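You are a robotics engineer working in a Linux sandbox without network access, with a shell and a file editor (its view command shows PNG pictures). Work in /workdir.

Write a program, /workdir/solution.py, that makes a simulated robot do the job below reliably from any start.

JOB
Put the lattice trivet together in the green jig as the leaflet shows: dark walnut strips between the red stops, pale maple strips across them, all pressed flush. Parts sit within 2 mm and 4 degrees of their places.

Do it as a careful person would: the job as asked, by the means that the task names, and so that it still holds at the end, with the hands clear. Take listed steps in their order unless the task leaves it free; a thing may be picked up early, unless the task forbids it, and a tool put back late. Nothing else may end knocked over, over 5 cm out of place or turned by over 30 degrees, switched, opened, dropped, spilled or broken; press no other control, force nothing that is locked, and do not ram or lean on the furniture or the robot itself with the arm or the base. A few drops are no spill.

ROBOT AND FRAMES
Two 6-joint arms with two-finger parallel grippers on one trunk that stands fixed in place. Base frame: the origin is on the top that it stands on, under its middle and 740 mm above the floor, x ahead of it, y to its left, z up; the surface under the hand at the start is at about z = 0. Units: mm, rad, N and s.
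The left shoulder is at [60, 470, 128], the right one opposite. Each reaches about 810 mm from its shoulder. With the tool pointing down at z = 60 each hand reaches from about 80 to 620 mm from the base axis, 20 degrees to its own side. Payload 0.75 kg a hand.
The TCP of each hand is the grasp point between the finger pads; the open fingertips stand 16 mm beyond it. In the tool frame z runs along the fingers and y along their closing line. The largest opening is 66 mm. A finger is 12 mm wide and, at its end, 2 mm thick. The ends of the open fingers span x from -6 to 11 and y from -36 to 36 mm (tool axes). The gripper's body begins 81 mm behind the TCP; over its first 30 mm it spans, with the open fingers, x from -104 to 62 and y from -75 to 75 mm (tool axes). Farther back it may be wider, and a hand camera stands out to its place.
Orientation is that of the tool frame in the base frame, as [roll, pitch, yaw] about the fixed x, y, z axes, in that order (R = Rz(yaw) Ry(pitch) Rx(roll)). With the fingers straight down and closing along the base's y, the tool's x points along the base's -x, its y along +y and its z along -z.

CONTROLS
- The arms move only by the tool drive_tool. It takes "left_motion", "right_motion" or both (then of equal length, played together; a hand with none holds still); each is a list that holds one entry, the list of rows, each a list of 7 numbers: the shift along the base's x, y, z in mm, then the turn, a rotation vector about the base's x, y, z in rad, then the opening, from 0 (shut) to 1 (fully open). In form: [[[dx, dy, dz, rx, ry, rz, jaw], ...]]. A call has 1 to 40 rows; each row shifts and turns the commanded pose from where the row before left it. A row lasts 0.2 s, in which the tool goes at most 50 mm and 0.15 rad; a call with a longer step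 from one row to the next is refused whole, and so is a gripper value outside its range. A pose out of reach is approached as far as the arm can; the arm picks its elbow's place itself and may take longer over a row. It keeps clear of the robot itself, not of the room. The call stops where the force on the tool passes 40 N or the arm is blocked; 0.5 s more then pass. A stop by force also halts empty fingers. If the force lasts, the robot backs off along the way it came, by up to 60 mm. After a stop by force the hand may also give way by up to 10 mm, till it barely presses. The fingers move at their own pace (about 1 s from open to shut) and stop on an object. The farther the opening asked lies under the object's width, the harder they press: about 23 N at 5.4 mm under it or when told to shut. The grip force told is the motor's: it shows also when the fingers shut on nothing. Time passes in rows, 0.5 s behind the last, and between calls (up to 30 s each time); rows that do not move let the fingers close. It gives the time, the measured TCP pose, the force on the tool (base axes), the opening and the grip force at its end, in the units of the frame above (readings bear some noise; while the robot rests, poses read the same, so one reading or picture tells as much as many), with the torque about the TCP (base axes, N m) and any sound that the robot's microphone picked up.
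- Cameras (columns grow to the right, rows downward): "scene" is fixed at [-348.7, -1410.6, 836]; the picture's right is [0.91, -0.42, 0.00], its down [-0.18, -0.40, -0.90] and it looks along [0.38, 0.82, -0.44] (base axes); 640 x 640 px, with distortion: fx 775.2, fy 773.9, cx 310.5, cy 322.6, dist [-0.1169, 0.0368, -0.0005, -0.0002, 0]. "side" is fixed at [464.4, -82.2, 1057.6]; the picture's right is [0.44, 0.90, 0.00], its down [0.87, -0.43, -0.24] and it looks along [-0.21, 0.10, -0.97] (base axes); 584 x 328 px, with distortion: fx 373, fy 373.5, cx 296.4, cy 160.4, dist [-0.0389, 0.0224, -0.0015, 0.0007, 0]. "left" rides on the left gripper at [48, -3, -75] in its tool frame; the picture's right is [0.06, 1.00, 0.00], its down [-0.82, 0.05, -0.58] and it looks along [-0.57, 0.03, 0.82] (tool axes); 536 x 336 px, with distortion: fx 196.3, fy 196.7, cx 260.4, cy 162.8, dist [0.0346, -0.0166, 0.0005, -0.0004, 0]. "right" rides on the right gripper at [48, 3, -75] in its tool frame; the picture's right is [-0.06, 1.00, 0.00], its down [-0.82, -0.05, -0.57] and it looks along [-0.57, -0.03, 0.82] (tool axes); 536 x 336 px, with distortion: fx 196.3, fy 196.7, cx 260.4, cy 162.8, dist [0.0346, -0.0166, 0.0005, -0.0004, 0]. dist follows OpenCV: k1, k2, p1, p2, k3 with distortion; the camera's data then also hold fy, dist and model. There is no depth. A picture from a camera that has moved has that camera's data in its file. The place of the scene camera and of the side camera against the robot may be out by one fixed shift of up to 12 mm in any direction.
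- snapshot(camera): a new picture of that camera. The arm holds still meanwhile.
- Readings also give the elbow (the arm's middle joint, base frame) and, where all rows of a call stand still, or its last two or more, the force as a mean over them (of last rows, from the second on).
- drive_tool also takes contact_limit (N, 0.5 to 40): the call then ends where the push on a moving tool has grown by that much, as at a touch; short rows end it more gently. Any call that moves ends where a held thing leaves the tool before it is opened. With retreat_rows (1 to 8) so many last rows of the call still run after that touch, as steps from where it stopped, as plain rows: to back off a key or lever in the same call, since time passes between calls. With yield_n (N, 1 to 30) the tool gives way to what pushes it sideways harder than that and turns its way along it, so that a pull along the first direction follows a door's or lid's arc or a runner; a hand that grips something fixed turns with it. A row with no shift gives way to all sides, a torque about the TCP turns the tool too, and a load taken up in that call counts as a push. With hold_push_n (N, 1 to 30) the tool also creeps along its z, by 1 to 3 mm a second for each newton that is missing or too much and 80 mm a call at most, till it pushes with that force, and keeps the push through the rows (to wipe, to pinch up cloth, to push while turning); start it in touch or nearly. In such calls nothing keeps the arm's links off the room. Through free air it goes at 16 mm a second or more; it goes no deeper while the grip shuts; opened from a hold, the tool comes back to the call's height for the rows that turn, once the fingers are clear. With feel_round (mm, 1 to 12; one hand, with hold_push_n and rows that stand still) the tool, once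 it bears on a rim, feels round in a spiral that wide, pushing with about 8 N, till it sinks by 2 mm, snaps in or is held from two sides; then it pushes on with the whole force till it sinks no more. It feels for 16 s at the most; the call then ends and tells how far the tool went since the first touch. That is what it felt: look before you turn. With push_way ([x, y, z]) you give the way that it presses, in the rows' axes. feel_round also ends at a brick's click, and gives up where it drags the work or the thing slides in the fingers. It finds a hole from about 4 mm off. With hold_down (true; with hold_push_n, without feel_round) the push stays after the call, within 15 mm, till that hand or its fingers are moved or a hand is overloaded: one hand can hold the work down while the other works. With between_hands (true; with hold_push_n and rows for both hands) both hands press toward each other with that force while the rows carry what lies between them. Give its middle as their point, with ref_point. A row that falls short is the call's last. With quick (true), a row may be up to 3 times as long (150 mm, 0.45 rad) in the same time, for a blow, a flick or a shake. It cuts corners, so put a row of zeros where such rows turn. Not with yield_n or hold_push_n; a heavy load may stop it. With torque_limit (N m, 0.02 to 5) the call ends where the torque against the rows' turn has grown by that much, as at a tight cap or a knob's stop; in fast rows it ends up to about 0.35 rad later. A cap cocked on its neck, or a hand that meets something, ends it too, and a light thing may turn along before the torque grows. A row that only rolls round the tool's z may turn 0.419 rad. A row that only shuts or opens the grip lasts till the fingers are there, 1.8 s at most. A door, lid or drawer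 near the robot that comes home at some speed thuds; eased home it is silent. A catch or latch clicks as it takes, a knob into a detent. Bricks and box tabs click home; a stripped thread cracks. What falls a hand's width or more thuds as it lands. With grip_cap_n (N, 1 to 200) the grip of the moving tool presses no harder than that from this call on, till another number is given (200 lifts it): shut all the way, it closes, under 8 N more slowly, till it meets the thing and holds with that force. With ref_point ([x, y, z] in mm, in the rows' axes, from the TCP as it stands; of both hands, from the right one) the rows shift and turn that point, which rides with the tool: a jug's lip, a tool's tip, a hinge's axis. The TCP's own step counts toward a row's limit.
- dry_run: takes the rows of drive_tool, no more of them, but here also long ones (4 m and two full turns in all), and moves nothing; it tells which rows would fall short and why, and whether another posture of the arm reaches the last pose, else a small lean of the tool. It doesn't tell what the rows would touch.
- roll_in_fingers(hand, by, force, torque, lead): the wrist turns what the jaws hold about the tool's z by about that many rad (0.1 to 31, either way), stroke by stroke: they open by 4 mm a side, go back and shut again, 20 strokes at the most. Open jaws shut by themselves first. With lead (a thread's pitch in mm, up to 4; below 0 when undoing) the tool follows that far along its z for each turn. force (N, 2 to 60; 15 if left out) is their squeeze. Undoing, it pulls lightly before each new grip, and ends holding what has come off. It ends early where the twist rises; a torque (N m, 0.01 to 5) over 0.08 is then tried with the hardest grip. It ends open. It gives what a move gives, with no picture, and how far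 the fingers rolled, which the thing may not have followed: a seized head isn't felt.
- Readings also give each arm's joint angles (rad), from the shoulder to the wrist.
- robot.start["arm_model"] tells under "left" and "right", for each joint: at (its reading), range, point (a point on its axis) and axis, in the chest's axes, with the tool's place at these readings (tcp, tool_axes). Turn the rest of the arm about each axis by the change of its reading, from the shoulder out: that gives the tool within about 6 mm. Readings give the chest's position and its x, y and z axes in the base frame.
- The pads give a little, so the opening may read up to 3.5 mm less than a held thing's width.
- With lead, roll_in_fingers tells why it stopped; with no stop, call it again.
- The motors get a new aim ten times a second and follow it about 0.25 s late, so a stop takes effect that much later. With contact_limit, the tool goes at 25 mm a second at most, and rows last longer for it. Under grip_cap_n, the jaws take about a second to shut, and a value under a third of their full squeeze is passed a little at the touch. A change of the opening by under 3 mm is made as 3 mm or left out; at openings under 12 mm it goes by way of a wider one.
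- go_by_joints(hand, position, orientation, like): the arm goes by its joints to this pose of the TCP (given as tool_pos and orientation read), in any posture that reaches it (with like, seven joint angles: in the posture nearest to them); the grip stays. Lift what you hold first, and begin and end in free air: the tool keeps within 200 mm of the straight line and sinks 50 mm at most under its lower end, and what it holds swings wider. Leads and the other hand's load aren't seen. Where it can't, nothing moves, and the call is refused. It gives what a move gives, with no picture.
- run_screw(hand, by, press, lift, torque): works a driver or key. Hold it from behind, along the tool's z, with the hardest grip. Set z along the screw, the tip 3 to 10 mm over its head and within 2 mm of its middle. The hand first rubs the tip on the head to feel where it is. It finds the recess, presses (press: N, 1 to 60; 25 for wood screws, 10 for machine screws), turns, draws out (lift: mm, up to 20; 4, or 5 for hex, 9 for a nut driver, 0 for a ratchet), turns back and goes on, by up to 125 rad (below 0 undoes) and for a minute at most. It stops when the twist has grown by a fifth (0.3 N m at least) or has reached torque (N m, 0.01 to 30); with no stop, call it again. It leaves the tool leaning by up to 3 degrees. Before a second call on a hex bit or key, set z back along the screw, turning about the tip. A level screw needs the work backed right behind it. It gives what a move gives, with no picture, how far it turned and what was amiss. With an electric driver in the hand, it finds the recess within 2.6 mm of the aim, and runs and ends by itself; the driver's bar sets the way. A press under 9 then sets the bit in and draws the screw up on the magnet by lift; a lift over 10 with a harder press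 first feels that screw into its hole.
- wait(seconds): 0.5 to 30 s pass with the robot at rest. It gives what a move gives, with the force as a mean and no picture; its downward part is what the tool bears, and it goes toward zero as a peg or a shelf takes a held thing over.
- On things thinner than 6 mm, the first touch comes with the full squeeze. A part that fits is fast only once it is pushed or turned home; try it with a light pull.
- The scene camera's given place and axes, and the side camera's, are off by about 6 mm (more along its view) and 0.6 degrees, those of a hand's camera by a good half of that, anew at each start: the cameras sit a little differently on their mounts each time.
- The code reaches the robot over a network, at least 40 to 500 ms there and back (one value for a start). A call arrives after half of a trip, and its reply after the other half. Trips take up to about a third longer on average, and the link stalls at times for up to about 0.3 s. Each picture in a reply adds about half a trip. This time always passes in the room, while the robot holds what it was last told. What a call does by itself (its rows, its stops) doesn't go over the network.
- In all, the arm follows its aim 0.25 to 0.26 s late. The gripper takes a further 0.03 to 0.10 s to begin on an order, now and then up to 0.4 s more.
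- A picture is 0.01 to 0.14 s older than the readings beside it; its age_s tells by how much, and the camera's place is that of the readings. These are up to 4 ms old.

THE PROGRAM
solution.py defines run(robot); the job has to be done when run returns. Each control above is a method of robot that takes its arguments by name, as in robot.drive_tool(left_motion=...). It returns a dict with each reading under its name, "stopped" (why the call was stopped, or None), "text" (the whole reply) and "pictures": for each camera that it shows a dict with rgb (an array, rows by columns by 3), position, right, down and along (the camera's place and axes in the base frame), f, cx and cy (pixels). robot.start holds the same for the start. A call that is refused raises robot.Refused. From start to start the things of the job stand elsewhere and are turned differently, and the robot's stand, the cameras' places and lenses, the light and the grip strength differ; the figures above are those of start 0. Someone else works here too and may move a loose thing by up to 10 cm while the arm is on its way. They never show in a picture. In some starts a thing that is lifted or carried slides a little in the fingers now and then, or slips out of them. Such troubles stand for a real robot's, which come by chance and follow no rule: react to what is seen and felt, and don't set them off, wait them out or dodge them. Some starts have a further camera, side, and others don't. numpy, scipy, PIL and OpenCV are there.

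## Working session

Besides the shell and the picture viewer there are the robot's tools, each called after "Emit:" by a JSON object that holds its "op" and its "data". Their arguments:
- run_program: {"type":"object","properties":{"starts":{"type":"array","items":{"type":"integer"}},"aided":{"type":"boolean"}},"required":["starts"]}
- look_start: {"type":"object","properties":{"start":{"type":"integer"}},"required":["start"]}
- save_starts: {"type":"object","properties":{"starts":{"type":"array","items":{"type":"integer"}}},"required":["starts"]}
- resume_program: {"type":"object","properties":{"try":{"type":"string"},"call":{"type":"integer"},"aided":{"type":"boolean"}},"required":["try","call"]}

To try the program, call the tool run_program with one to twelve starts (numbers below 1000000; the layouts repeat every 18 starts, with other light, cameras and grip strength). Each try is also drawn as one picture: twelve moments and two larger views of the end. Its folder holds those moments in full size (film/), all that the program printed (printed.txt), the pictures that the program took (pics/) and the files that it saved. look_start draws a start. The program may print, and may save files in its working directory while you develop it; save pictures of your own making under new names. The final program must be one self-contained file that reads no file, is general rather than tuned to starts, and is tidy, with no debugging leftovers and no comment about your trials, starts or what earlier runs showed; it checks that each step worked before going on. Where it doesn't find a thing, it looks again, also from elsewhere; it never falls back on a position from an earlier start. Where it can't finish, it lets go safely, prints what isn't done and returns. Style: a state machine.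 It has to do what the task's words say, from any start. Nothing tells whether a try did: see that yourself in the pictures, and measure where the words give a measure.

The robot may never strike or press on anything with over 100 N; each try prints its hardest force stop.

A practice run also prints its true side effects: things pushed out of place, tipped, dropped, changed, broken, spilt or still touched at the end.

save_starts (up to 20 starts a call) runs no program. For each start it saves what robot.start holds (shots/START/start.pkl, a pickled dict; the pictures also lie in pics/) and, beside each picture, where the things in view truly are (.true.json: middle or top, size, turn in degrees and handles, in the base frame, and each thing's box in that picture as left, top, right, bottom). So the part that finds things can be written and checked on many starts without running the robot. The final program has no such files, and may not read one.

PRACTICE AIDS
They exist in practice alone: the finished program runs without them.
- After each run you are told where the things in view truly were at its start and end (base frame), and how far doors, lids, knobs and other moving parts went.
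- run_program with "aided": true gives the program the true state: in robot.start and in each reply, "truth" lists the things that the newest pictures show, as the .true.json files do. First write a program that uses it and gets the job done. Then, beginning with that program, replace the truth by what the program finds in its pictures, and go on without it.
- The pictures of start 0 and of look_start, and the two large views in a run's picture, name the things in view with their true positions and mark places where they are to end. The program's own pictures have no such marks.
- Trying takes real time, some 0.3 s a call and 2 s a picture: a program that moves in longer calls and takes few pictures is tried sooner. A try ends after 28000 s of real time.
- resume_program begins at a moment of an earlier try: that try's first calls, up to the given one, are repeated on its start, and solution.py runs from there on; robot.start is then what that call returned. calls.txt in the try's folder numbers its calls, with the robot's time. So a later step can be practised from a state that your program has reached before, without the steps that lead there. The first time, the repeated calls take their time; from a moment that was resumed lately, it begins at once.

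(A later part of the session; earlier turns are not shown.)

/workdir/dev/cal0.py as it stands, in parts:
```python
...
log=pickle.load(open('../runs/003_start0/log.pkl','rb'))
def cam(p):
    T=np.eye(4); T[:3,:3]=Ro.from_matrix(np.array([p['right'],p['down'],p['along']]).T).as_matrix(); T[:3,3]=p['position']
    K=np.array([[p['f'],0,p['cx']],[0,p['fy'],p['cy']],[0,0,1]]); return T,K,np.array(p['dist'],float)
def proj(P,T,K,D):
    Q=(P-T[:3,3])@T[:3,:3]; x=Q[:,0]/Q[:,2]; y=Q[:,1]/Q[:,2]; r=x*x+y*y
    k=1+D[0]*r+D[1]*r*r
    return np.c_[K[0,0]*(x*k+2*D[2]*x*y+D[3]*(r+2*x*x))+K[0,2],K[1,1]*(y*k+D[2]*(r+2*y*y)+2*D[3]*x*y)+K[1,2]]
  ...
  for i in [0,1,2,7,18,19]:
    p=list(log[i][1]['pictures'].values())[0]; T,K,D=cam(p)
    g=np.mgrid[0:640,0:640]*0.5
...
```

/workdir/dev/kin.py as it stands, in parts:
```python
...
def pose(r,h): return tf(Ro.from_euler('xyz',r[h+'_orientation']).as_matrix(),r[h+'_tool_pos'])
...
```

View /workdir/tmp/a.png

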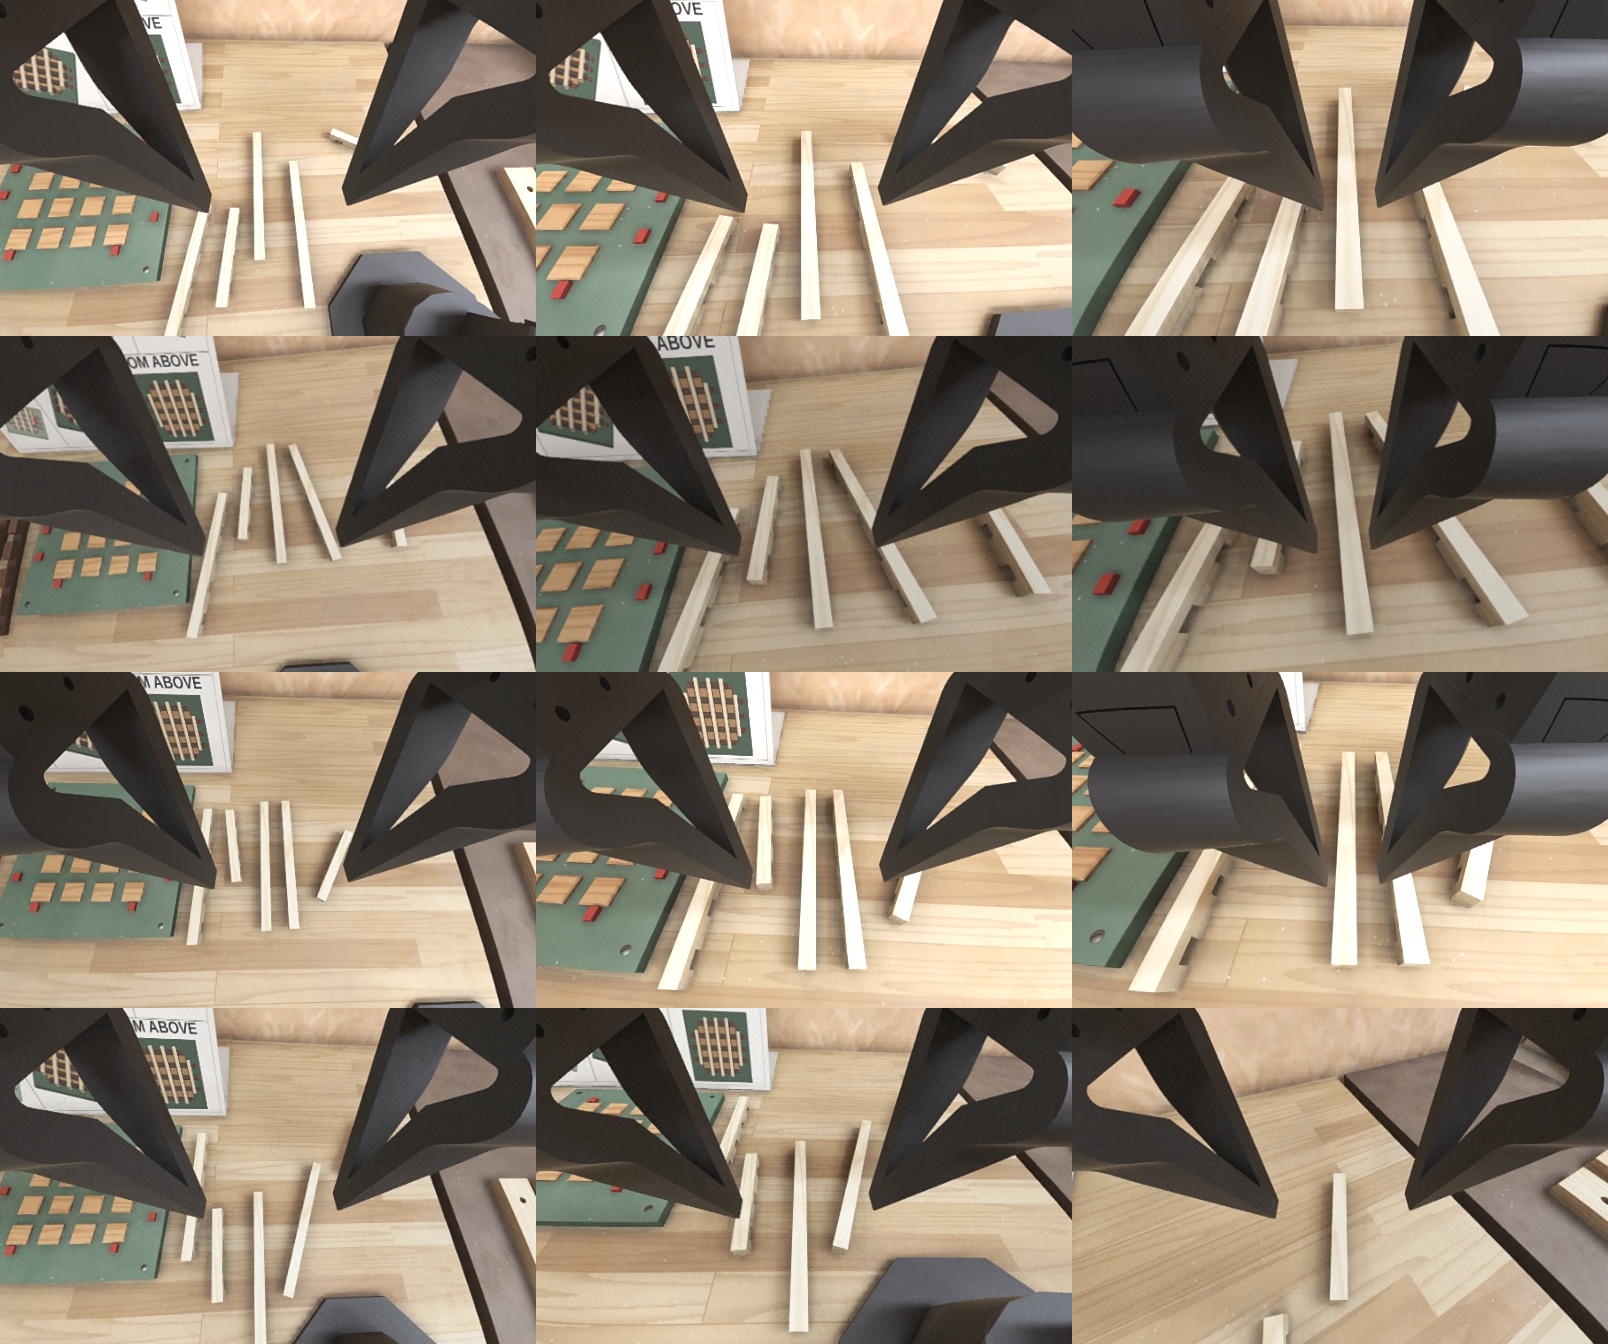

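```bash
cd /workdir/dev; cat > fing.py <<'EOF'
# offline: shape of the fingertip outline
from cal0 import *
import glob
from kin import pose
data=[]
def add(r,p,h,key):
    T,K,D=cam(p); data.append((key,np.linalg.inv(pose(r,h))@T,K,D,p['rgb'],r[h+'_width']))
for s in range(18):
    d=pickle.load(open(f'../shots/{s}/start.pkl','rb'))
    for h in('left','right'): add(d,d['pictures'][h],h,(s,h))
for s in (20,22,26,29):
    lg=pickle.load(open(f'../runs/005_start{s}/log.pkl','rb'))
    for h in('left','right'):
        for l in [l for l in lg if l[0]=='snap' and l[1]==h][:3]: add(l[2],l[3]['pictures'][h],h,(s,h))
for h in('left','right'):
    M=np.array([d[1] for d in data if d[0][1]==h]); print(h,M.mean(0),M[:,:3,3].std(0))
x0=np.array([6,-6,-12,16,2,8,14.,0])
def lines(x,w):
    xc,xb,xa,zt,t,xd,yd,y0=x; L=[]
    for s in(-1,1):
        A=np.array([xa,y0,zt-40]);B=np.array([xb,y0,zt]);C=np.array([xc,y0,zt]);C2=np.array([xc,t,zt]);Dd=np.array([xd,yd,zt-30])
        for a,b,fr in((B,A,np.linspace(.05,.9,12)),(C,B,np.linspace(.2,.8,8)),(C2,Dd,np.linspace(.08,.9,12))):
            for f in fr: L.append(np.r_[((a+(b-a)*f)+[0,w/2,0])*[1,s,1],(b-a)*[1,s,1]/np.linalg.norm(b-a),np.array([2,w/2+5,0])*[1,s,1]])
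    return np.array(L)
def mv(T,d):
    U=T.copy(); U[:3,:3]=Ro.from_rotvec(d[3:]).as_matrix()@T[:3,:3]; U[:3,3]+=d[:3]; return U
def measure(d,T,x,R):
    _,_,K,D,rgb,w=d; L=lines(x,w); uv=proj(L[:,:3],T,K,D); t=proj(L[:,:3]+.1*L[:,3:6],T,K,D)-uv; n=np.c_[-t[:,1],t[:,0]]; n/=np.linalg.norm(n,axis=1)[:,None]
    n*=np.sign(((uv-proj(L[:,6:],T,K,D))*n).sum(1))[:,None]
    F=cv2.GaussianBlur(rgb.astype(np.float32).mean(2),(0,0),0.6); s=np.arange(-R-1,R+1.01,.25); Q=uv[:,None]+s[None,:,None]*n[:,None]
    pr=map_coordinates(F,[Q[...,1],Q[...,0]],order=1); g=(pr[:,8:]-pr[:,:-8]); s=s[4:-4]; gg=g*(np.maximum.accumulate(pr,1)[:,:-8]<110)
    j=gg.argmax(1); gm=g[np.arange(len(j)),j]; wt=np.clip(g-.6*gm[:,None],0,None)*(abs(s[None]-s[j][:,None])<=2.5); e=(wt*s).sum(1)/(wt.sum(1)+1e-9)
    return uv+n*e[:,None],n,(gm>20)&(j>0)&(j<len(s)-1)
keys=sorted({d[0] for d in data}); off=np.zeros((len(keys),6)); x=x0.copy()
from scipy.sparse import lil_matrix
for R in (22,14,8,4,3):
    M=[measure(d,mv(d[1],off[keys.index(d[0])]),x,R) for d in data]
    def f(z):
        o=z[8:].reshape(-1,6); Ls={w:lines(z[:8],w)[:,:3] for w in {d[5] for d in data}}
        return np.concatenate([((proj(Ls[d[5]],mv(d[1],o[keys.index(d[0])]),d[2],d[3])-q)*n).sum(1)*ok for d,(q,n,ok) in zip(data,M)]+[(o*[.1,.1,.1,80,80,80]).ravel(),(z[:8]-x0)*.02])
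    S=lil_matrix((64*len(data)+off.size+8,8+off.size)); S[:64*len(data),:8]=1
    for i,d in enumerate(data): k=keys.index(d[0]); S[64*i:64*i+64,8+6*k:14+6*k]=1
    for i in range(off.size): S[64*len(data)+i,8+i]=1
    for i in range(8): S[-8+i,i]=1
    r=least_squares(f,np.r_[x,off.ravel()],loss='soft_l1',f_scale=R/8,x_scale='jac',jac_sparsity=S,max_nfev=25); x=r.x[:8]; off=r.x[8:].reshape(-1,6)
    print(R,x,np.median(abs(r.fun)),off.mean(0),off.std(0))
print(np.c_[off[:,:3],np.degrees(off[:,3:]),[np.abs(r.fun[:64*len(data)].reshape(-1,64)[[d[0]==k for d in data]]).mean() for k in keys]].round(1).T)
pickle.dump((keys,off,x),open('fing.pkl','wb'))
EOF
time python3 fing.py
```

```text
left [[  0.06   -0.817  -0.574  47.864]
 [  0.998   0.049   0.034  -3.143]
 [ -0.     -0.575   0.818 -74.514]
 [  0.      0.      0.      1.   ]] [0.398 0.473 0.239]
right [[ -0.06   -0.817  -0.574  48.051]
 [  0.998  -0.049  -0.034   2.977]
 [ -0.     -0.575   0.818 -74.637]
 [  0.      0.      0.      1.   ]] [0.524 0.512 0.22 ]
22 [  7.417  -4.126 -10.532  19.086   1.358  13.506  13.281   1.003] 0.4448919664142237 [-0.985  0.22   0.006 -0.001  0.003 -0.002] [2.277 3.69  5.36  0.015 0.025 0.018]
14 [ 7.506 -3.574 -9.537 18.84   0.206 14.349 10.597  0.736] 0.29173089371297956 [-0.45   0.084 -0.015 -0.003  0.001 -0.001] [2.346 1.966 4.273 0.013 0.01  0.009]
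8 [ 8.092 -2.913 -9.174 18.696 -0.68  15.033  9.737  0.698] 0.21466758422366589 [-0.133 -0.116 -0.071 -0.004  0.001 -0.003] [2.22  2.184 4.208 0.013 0.009 0.009]
4 [ 8.345 -2.836 -9.217 18.589 -1.637 15.222  9.026  0.666] 0.1717644152100256 [-0.192 -0.188  0.025 -0.004  0.001 -0.004] [2.158 2.137 4.132 0.012 0.006 0.012]
3 [ 8.735 -2.663 -9.126 18.248 -2.694 15.536  8.299  0.55 ] 0.13446442079019014 [-0.22  -0.279  0.034 -0.005  0.    -0.005] [2.106 2.29  4.109 0.013 0.006 0.015]
[[  0.1   0.2  -3.2   0.7   0.4  -2.4   0.9  -0.1  -1.   -2.   -0.4   0.7  -4.1   2.7   1.2  -2.7   2.2  -5.5   0.5  -1.9  -4.    1.3  -0.7  -1.2   4.    1.6
   -1.7   1.2   2.5   2.   -0.4   0.8  -0.6  -0.7   3.7  -3.3  -0.5  -0.7   1.2  -3.5   1.6  -1.8   1.2   1.7]
 [  0.9   0.3  -0.3  -2.1   2.    2.4  -1.8  -0.2   1.3  -1.1   1.1   0.3   2.8  -1.8   0.    0.2  -1.5  -1.2   2.8  -3.2   1.2   1.4  -4.4  -0.8   2.2   4.2
   -1.9  -0.4   2.9   2.5   0.4  -0.3   4.5  -1.2   0.5  -0.4  -5.1  -4.7  -1.6  -3.1  -4.6   0.1  -1.8  -2.8]
 [ -3.    1.7   2.7  -4.1  -4.7   1.7 -10.3   2.5   3.3   6.3  -1.3   0.3   5.6  -2.5  -1.4   5.7  -0.5   5.8  -3.    5.8   5.   -0.9   4.5   0.1  -4.5  -1.9
   -4.2   1.1  -5.3  -6.3   4.8   4.2  -0.3  -2.5  -2.4   0.9   8.    3.6  -4.2   1.3  -5.3  -1.1  -5.4   1.8]
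 [  0.3  -0.4   0.8  -0.4   0.3  -0.1   0.3  -0.4   0.   -0.6   0.1   0.   -0.3   0.    0.1  -0.3  -0.3   0.    1.3   0.6  -0.2  -0.1   1.   -0.   -0.3  -0.8
    0.    0.1   0.1  -0.7   0.2  -0.6  -1.5  -0.2   0.   -0.   -1.4  -2.7  -0.6  -0.6  -2.2  -1.2   0.1  -0.6]
 [  0.2  -0.2  -0.    0.1   0.   -0.2   0.1  -0.1   0.   -0.5  -0.1  -0.   -0.2   0.2  -0.1  -0.5   0.3  -0.2   0.2  -0.2  -0.5   0.2   0.   -0.1   0.    0.2
    0.4  -0.4   0.2  -0.3  -0.2  -0.4   0.2  -0.2  -0.   -0.6   0.7   0.1   1.2   0.2   0.6   0.5   0.5   0.1]
 [ -0.1  -0.1   0.1   0.4  -0.3  -0.2   0.4   0.1   0.    0.4  -0.3  -0.2  -0.    0.1   0.1   0.2  -0.3   0.5  -0.1   0.3  -0.1   0.3   0.3   0.2  -0.3  -0.5
   -0.2   0.   -0.5  -0.   -0.1  -0.   -0.3   0.3  -0.5   0.3  -2.9  -1.9  -1.9   0.   -3.7  -0.7  -2.2  -0.2]
 [  0.2   0.2   0.1   0.1   0.2   0.1   0.2   0.2   0.1   0.2   0.1   0.1   0.2   0.2   0.1   0.2   0.4   0.1   0.5   0.1   0.1   0.2   0.1   0.1   0.1   0.1
    0.4   0.2   0.1   0.1   0.1   0.3   0.4   0.1   0.1   0.1   0.6   0.7   0.7   0.6   0.6   0.6   0.5   0.6]]
real	0m14.338s
user	0m14.272s
sys	0m0.168s
```

```bash
cd /workdir/dev; python3 - <<'EOF'
s=open('fing.py').read()
s=s.replace("x0=np.array([6,-6,-12,16,2,8,14.,0])","x0=np.array([7,-5,-11,18,2,14,12.,0,2,7])")
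s=s.replace("xc,xb,xa,zt,t,xd,yd,y0=x","xc,xb,xa,zt,t,xd,yd,y0,ya,xc2=x").replace("A=np.array([xa,y0,zt-40])","A=np.array([xa,ya,zt-40])").replace("C2=np.array([xc,t,zt])","C2=np.array([xc2,t,zt])")
s=s.replace("z[8:]","z[10:]").replace("z[:8]","z[:10]").replace("off.size+8,8+off.size","off.size+10,10+off.size").replace(",:8]=1",",:10]=1").replace("8+6*k:14+6*k","10+6*k:16+6*k").replace("+i,8+i]","+i,10+i]").replace("range(8): S[-8+i,i]","range(10): S[-10+i,i]").replace("r.x[:8]","r.x[:10]").replace("r.x[8:]","r.x[10:]").replace("(z[:10]-x0)*.02","(z[:10]-x0)*.1").replace("max_nfev=25","max_nfev=60")
s+="""
for i in range(36,42): print(data[i][5], r.fun[64*i:64*i+64].round(1))
"""
open('fing.py','w').write(s)
EOF
time python3 fing.py | tail -45
```

```text
left [[  0.06   -0.817  -0.574  47.864]
 [  0.998   0.049   0.034  -3.143]
 [ -0.     -0.575   0.818 -74.514]
 [  0.      0.      0.      1.   ]] [0.398 0.473 0.239]
right [[ -0.06   -0.817  -0.574  48.051]
 [  0.998  -0.049  -0.034   2.977]
 [ -0.     -0.575   0.818 -74.637]
 [  0.      0.      0.      1.   ]] [0.524 0.512 0.22 ]
22 [-19.952  -1.755 -14.64   15.79    1.441  14.842  13.438  -0.282   3.355   8.377] 0.2829577011998233 [-0.078 -0.117  0.063 -0.004 -0.    -0.003] [2.629 2.492 4.714 0.016 0.011 0.01 ]
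14 [ 95.751  -7.266 -18.858   9.228   2.845  13.835  14.793   0.279   4.102   5.749] 0.31755696867103056 [ 0.267 -0.173  0.182 -0.004 -0.05  -0.003] [2.857 2.779 4.311 0.014 0.016 0.01 ]
8 [-17.923  -3.799 -18.59    9.318   3.253  16.502  15.816   0.487   4.694  10.325] 0.09903926359002024 [-0.074  0.086  0.15  -0.001  0.002 -0.002] [2.63  2.636 4.195 0.011 0.01  0.011]
4 [101.484  -5.164 -19.201   7.604   4.368  16.875  16.372   1.047   4.827  10.6  ] 0.10385706332700184 [-0.17  -0.005  0.181 -0.002  0.003 -0.003] [2.457 2.581 4.104 0.007 0.007 0.012]
3 [  6.466  -5.1   -19.706   6.636   4.042  16.913  16.74    0.886   4.985  10.786] 0.06929987696190529 [-0.165 -0.092  0.16  -0.003  0.001 -0.004] [2.467 2.767 3.929 0.008 0.004 0.014]
[[ 0.4  0.3 -3.5  0.8 -0.6 -4.5 -0.3 -0.1 -1.1 -2.4 -0.5  0.6 -4.4  3.5  1.4 -3.1  2.6 -5.8  0.3 -2.1 -4.3  1.4 -1.  -1.1  4.2  1.6 -1.8  1.2  3.   2.  -0.3
   0.8 -1.3 -0.5  4.  -4.   1.1  0.3  3.6 -3.5  2.6 -1.2  2.   2.5]
 [ 0.2  1.2 -1.8 -1.3 -1.   8.2 -4.1  0.5  0.8 -0.6  0.7  0.8  2.8 -2.  -0.4  0.8 -1.2 -1.   0.4 -4.1  1.   2.4 -6.4 -0.6  2.4  6.3 -2.3  0.4  2.7  4.  -0.2
  -0.1  5.5 -0.5 -0.1 -0.1 -4.  -1.2 -1.5 -2.7 -2.5  1.2 -3.1 -3.6]
 [-3.   1.5  2.8 -4.2 -6.9 -0.8 -5.8  2.3  3.1  6.  -1.4  0.3  5.3 -4.1 -1.4  5.3  1.   5.7 -1.7  5.8  4.7 -0.8  4.5  0.1 -4.7 -1.7 -2.4  0.9 -5.1 -6.5  4.6
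   4.   3.8 -2.4 -2.5  0.6  7.2  3.2 -5.2  2.4 -5.7 -0.2 -4.4  3. ]
 [ 0.   0.1 -0.  -0.  -0.1  1.4 -0.1 -0.  -0.2 -0.3 -0.1  0.2 -0.4  0.3 -0.1  0.   0.1  0.1 -0.   0.1 -0.4  0.4 -0.1  0.  -0.2  0.1  0.1  0.5 -0.  -0.  -0.2
  -0.5 -0.1  0.1 -0.3  0.2 -1.4 -0.8 -0.9 -0.4 -1.6 -0.5 -1.  -0.6]
 [ 0.  -0.1  0.1  0.   0.5  0.6 -0.1  0.   0.1 -0.1 -0.   0.1  0.1  0.2 -0.2 -0.1 -0.1  0.   0.1 -0.  -0.2  0.1  0.3 -0.1  0.   0.2  0.2 -0.3 -0.1 -0.1 -0.2
  -0.3 -0.2 -0.3 -0.  -0.   0.4 -0.2  0.4  0.1  0.5  0.2  0.2 -0.2]
 [-0.2  0.1 -0.2  0.5 -2.   2.7 -0.2  0.2 -0.   0.5 -0.3 -0.2 -0.  -0.1  0.   0.3 -0.3  0.5 -0.6  0.1 -0.1  0.5 -0.   0.1 -0.2 -0.1 -0.3  0.1 -0.5  0.2 -0.1
  -0.  -0.2  0.4 -0.5  0.3 -1.7 -1.2 -0.8  0.1 -2.3 -0.7 -1.7 -0.9]
 [ 0.1  0.1  0.1  0.1  0.3  0.2  0.1  0.1  0.1  0.1  0.1  0.1  0.1  0.2  0.1  0.1  0.1  0.1  0.1  0.1  0.1  0.2  0.1  0.1  0.1  0.1  0.1  0.1  0.1  0.1  0.1
   0.1  0.1  0.1  0.1  0.1  0.4  0.5  0.3  0.2  0.3  0.4  0.3  0.3]]
66.0 [ 1.3  1.7  1.7  1.8  1.7  1.9  1.9  1.9  1.8  2.1  0.   0.  -0.   0.   0.   0.   0.   0.   0.4 -2.   0.9  0.9  1.1  1.1  0.   1.3  1.3  1.2  1.4  0.   1.7
  0.7  0.2  0.1 -0.1 -0.2 -0.3 -0.3 -0.4 -0.5 -0.6 -0.5 -0.7 -0.8 -0.   0.   0.  -0.   0.  -1.3  0.   0.   0.1  0.1  0.1  0.1  0.3  0.2  0.4  0.4  0.3  0.3
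  0.1 -0.9]
26.0 [-0.4 -0.4 -0.4 -0.4 -0.3 -0.1 -0.1 -0.1 -0.1  0.1  0.3 -0.9  0.   0.   0.   0.  -0.   0.   0.   0.  -0.  -0.2 -0.1 -0.  -0.1 -0.2 -0.2 -0.  -0.  -0.6 -0.4
 -0.4 -0.   0.9 -0.   1.   0.   0.  -0.   0.7  0.7  0.6  0.4  0.3  0.   0.   0.   0.   0.  -0.   0.  -0.  -0.2 -0.3 -0.1 -0.2 -0.2 -0.2 -0.  -0.1 -0.1 -0.3
 -0.3 -0.3]
14.0 [ 0.   0.   0.   0.   0.  -0.   0.  -0.  -0.4 -0.1  0.1  0.   0.   0.   0.   0.   0.   0.   0.   0.   0.1 -0.2 -0.4  0.  -0.  -0.7 -0.9 -0.5 -0.6 -0.6 -0.9
 -0.   0.9  0.9  0.7  0.7  0.6  0.6  0.5  0.6  0.5  0.4  0.2  0.1  0.   0.   0.  -0.   0.  -0.  -0.   0.  -0.  -0.   0.1  0.2  0.1  0.2  0.1  0.2  0.3  0.4
  0.3  0.3]
66.0 [ 1.3  1.4  1.6  1.5  1.7  1.8  1.8  1.9  2.   2.1  2.3  2.4 -0.   0.   0.   0.   0.   0.   0.   0.  -0.3 -0.2 -0.1 -0.2 -0.2  0.  -0.2 -0.1 -0.2 -0.1 -0.1
 -0.4 -0.7 -0.5 -0.7 -0.9 -1.1 -1.  -1.2 -1.3 -1.5 -1.7 -1.8 -1.8 -0.   0.   0.   0.   0.   0.   0.   0.  -0.9 -0.9 -0.7 -0.  -0.8 -0.7 -0.8 -0.7 -1.2 -2.
 -0.7 -0.6]
26.0 [-0.6 -0.6 -0.4 -0.5 -0.2 -0.2 -0.2 -0.2 -0.2 -0.   0.1  0.1  0.   0.   0.  -0.6  0.   0.   0.   0.   1.2  1.1  1.1  1.2  1.1  1.2  1.1  1.1  1.1  1.   1.1
  1.2  0.5  0.4  0.2  0.2  0.1  0.1 -0.  -0.2 -0.3 -0.2 -0.3 -0.4  0.   0.   0.   0.   0.   0.   0.   0.  -1.5 -1.3  0.1 -0.1  0.  -0.1  0.   0.1  0.2 -0.
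  0.1  0.1]
14.0 [-0.5 -0.3 -0.4 -0.3 -0.3 -0.2 -0.2 -0.2  0.1  0.2  0.3  0.3  0.   0.   0.   0.   0.   0.   0.   0.   0.7  0.6  0.7  0.5  0.5  0.6  0.5  0.5  0.5  0.4  0.4
  0.3  0.7  0.4  0.1  0.2  0.3 -0.  -0.1 -0.1 -0.4 -0.3 -0.3 -0.5  0.   0.   0.   0.   0.   0.   0.   0.  -0.2 -0.5 -0.1 -0.3 -0.3 -0.3 -0.1 -0.2 -0.3 -0.2
 -0.3 -0.2]
real	0m37.313s
user	0m37.398s
sys	0m0.108s
```

```bash
cd /workdir/dev; python3 - <<'EOF'
s=open('fing.py').read()
i=s.index("x0=np.array"); j=s.index("def mv"); k=s.index("keys=sorted")
new=s[:i]+'''x0=np.array([16,-5,-12,0,3,7,14,12,0.])
def lines(x,w):
    zt,xb,xa,y0,ya,xc2,xd,yd,dz=x; L=[]
    for s in(-1,1):
        A=np.array([xa,ya,zt-40]);B=np.array([xb,y0,zt]);B1=np.array([-3,y0,zt]);C=np.array([5,y0,zt+dz]);C2=np.array([xc2,2,zt]);Dd=np.array([xd,yd,zt-30])
        for a,b,fr in((B,A,np.linspace(.05,.9,12)),(C,B1,np.linspace(.1,.9,8)),(C2,Dd,np.linspace(.08,.8,12))):
            for f in fr: L.append(np.r_[((a+(b-a)*f)+[0,w/2,0])*[1,s,1],(b-a)*[1,s,1]/np.linalg.norm(b-a),np.array([2,w/2+5,0])*[1,s,1]])
    return np.array(L)
'''+s[j:k]+'''
keys=sorted({d[0] for d in data}); off=np.zeros((len(keys),6)); x=x0.copy(); n=len(x)
sx=np.array([3,3,8,1,3,3,8,8,.01]); so=np.array([3,3,4,.006,.006,.006])
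for R in (22,22,14,8,6,4,3,3):
    M=[measure(d,mv(d[1],off[keys.index(d[0])]),x,R) for d in data]
    for it in range(4):
        H=np.diag(np.r_[1/sx**2,np.tile(1/so**2,len(keys))]); g=H@np.r_[x-x0,off.ravel()]; E=[]
        for d,(q,nn,ok) in zip(data,M):
            k=keys.index(d[0]); f=lambda z:((proj(lines(z[:n],d[5])[:,:3],mv(d[1],z[n:]),d[2],d[3])-q)*nn).sum(1)*ok
            z=np.r_[x,off[k]]; e=f(z); J=np.array([(f(z+1e-5*u)-e)/1e-5 for u in np.eye(n+6)]).T
            w=1/(1+(e/(R/6))**2)/(R/4)**2; I=np.r_[0:n,n+6*k:n+6*k+6]; H[np.ix_(I,I)]+=J.T@(J*w[:,None]); g[I]+=J.T@(w*e); E.append(e)
        dz=-np.linalg.solve(H,g); x+=dz[:n]; off+=dz[n:].reshape(-1,6)
    print(R,x,np.median(np.abs(E)),off.mean(0),off.std(0))
E=np.array(E); print(np.abs(E).mean(1).round(1)); print(np.degrees(off[-8:,3:]).round(1).T,off[-8:,:3].T)
for i in range(39,42): print(data[i][5],E[i].round(1))
pickle.dump((keys,off,x),open('fing.pkl','wb'))
'''
open('fing.py','w').write(new)
EOF
time python3 fing.py | tail -n +9
```

```text
22 [ 15.378  -1.817 -15.374  -0.31    3.707   8.305  14.838  13.457   0.   ] 0.4429210259616113 [-0.126  0.357  0.025 -0.    -0.    -0.   ] [2.262 2.282 3.419 0.001 0.001 0.001]
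22 [ 15.698  -1.628 -15.609  -0.271   3.706   8.26   14.988  12.94    0.   ] 0.42509158207352843 [-0.096  0.349  0.012 -0.    -0.    -0.   ] [2.26  2.255 3.285 0.001 0.001 0.001]
14 [ 15.886  -1.651 -15.865  -0.191   3.832   8.19   14.825  13.206   0.   ] 0.3024794192885192 [-0.096  0.323  0.005 -0.    -0.    -0.   ] [2.349 2.278 3.546 0.001 0.001 0.002]
8 [ 16.112  -1.715 -16.072  -0.09    3.935   8.114  14.654  13.477   0.   ] 0.2012797929173965 [-0.089  0.265 -0.005 -0.001  0.    -0.001] [2.406 2.28  3.657 0.002 0.001 0.003]
6 [ 16.243  -1.756 -16.184  -0.043   3.991   8.066  14.522  13.742   0.001] 0.16232281223141715 [-0.085  0.234 -0.01  -0.001  0.    -0.001] [2.425 2.283 3.68  0.002 0.001 0.003]
4 [ 16.413  -1.842 -16.27    0.026   4.042   8.011  14.362  14.08    0.001] 0.13045418752646293 [-0.077  0.203 -0.017 -0.001  0.    -0.001] [2.439 2.29  3.736 0.003 0.001 0.004]
3 [ 16.543  -1.905 -16.335   0.067   4.078   7.971  14.251  14.308   0.001] 0.11613035131744222 [-0.071  0.193 -0.022 -0.001  0.    -0.001] [2.449 2.299 3.768 0.003 0.002 0.004]
3 [ 16.604  -1.944 -16.363   0.084   4.088   7.94   14.211  14.349   0.001] 0.11490858690251292 [-0.077  0.196 -0.024 -0.001  0.    -0.001] [2.459 2.3   3.788 0.003 0.002 0.004]
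[0.1 0.1 0.1 0.1 0.2 0.1 0.1 0.1 0.1 0.1 0.1 0.1 0.1 0.1 0.1 0.1 0.3 0.1 0.3 0.2 0.1 0.2 0.1 0.2 0.1 0.1 0.4 0.2 0.1 0.2 0.1 0.2 0.1 0.1 0.2 0.1 0.2 0.3 0.2
 0.6 0.4 0.2 0.7 0.4 0.3 0.4 0.2 0.5 1.3 0.2 0.1 1.2 0.3 0.3 0.7 0.2 0.2 1.  0.3 0.4]
[[-0.2  0.1 -0.6 -0.2 -0.4 -0.3 -0.1 -0.1]
 [ 0.3 -0.   0.1  0.   0.2 -0.   0.1  0.1]
 [-0.7  0.1 -0.3 -0.  -0.3 -0.1 -0.5 -0.1]] [[ 2.068  1.105  4.074 -3.304  3.511 -0.535  2.82   2.488]
 [-1.939  1.138 -0.603 -2.628  1.309  2.118 -0.694 -2.174]
 [ 6.174  1.052 -4.593  2.381 -5.939 -0.525 -5.39   2.525]]
66.0 [ 0.   0.   0.   0.   0.   0.   0.   0.   0.   0.   0.   0.   0.   0.   0.   0.   0.   0.   0.   0.  -2.4 -2.5 -2.5 -2.6 -0.  -2.6 -2.6 -2.5 -2.7 -2.6 -0.
 -2.7  0.1  0.  -0.1 -0.2 -0.2 -0.2 -0.3 -0.4 -0.5 -0.4 -0.6 -0.6  0.3  0.2 -0.  -0.1 -0.  -0.1 -0.2  0.2 -0.7 -0.9 -1.  -0.9 -0.9 -0.7 -0.5 -0.4 -0.  -0.5
 -0.4 -0.4]
26.0 [ 0.3  0.4  0.4  0.4  0.3  0.4  0.6  0.6  0.7  0.6  0.6  0.7 -0.3 -0.2 -0.3 -0.2 -0.2  0.   0.2  0.1  0.2  0.3  0.3  0.2  0.2  0.1  0.1  0.2  0.1  0.2  0.1
  0.1 -1.7 -2.2  0.3  0.4  0.4  0.3  0.2  0.3  0.4  0.2  0.2  0.2 -1.1 -1.  -1.  -1.  -0.9 -0.9 -0.8 -0.8  0.  -0.  -0.3 -0.5 -1.2 -1.6  0.1  0.2  0.1  0.2
  0.2  0.3]
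14.0 [-0.1  0.4  0.2  0.1  0.3  0.2  0.2  0.2  0.1  0.1  0.3  0.1 -0.2 -0.1 -0.2 -0.2 -0.2 -0.1 -0.  -0.   0.3  0.5  0.4  0.4  0.2  0.2  0.3  0.2  0.2  0.2  0.2
  0.1  0.2  0.1  0.4  0.4  0.3  0.1 -0.   0.2  0.1 -0.  -0.1 -0.1  0.4  0.3  0.4  0.4  0.4  0.3  0.3  0.3  0.1  0.2  0.1  0.   0.1 -0.3  0.1  0.  -0.1  0.
 -0.   0.1]
real	0m28.568s
user	0m28.675s
sys	0m0.088s
```

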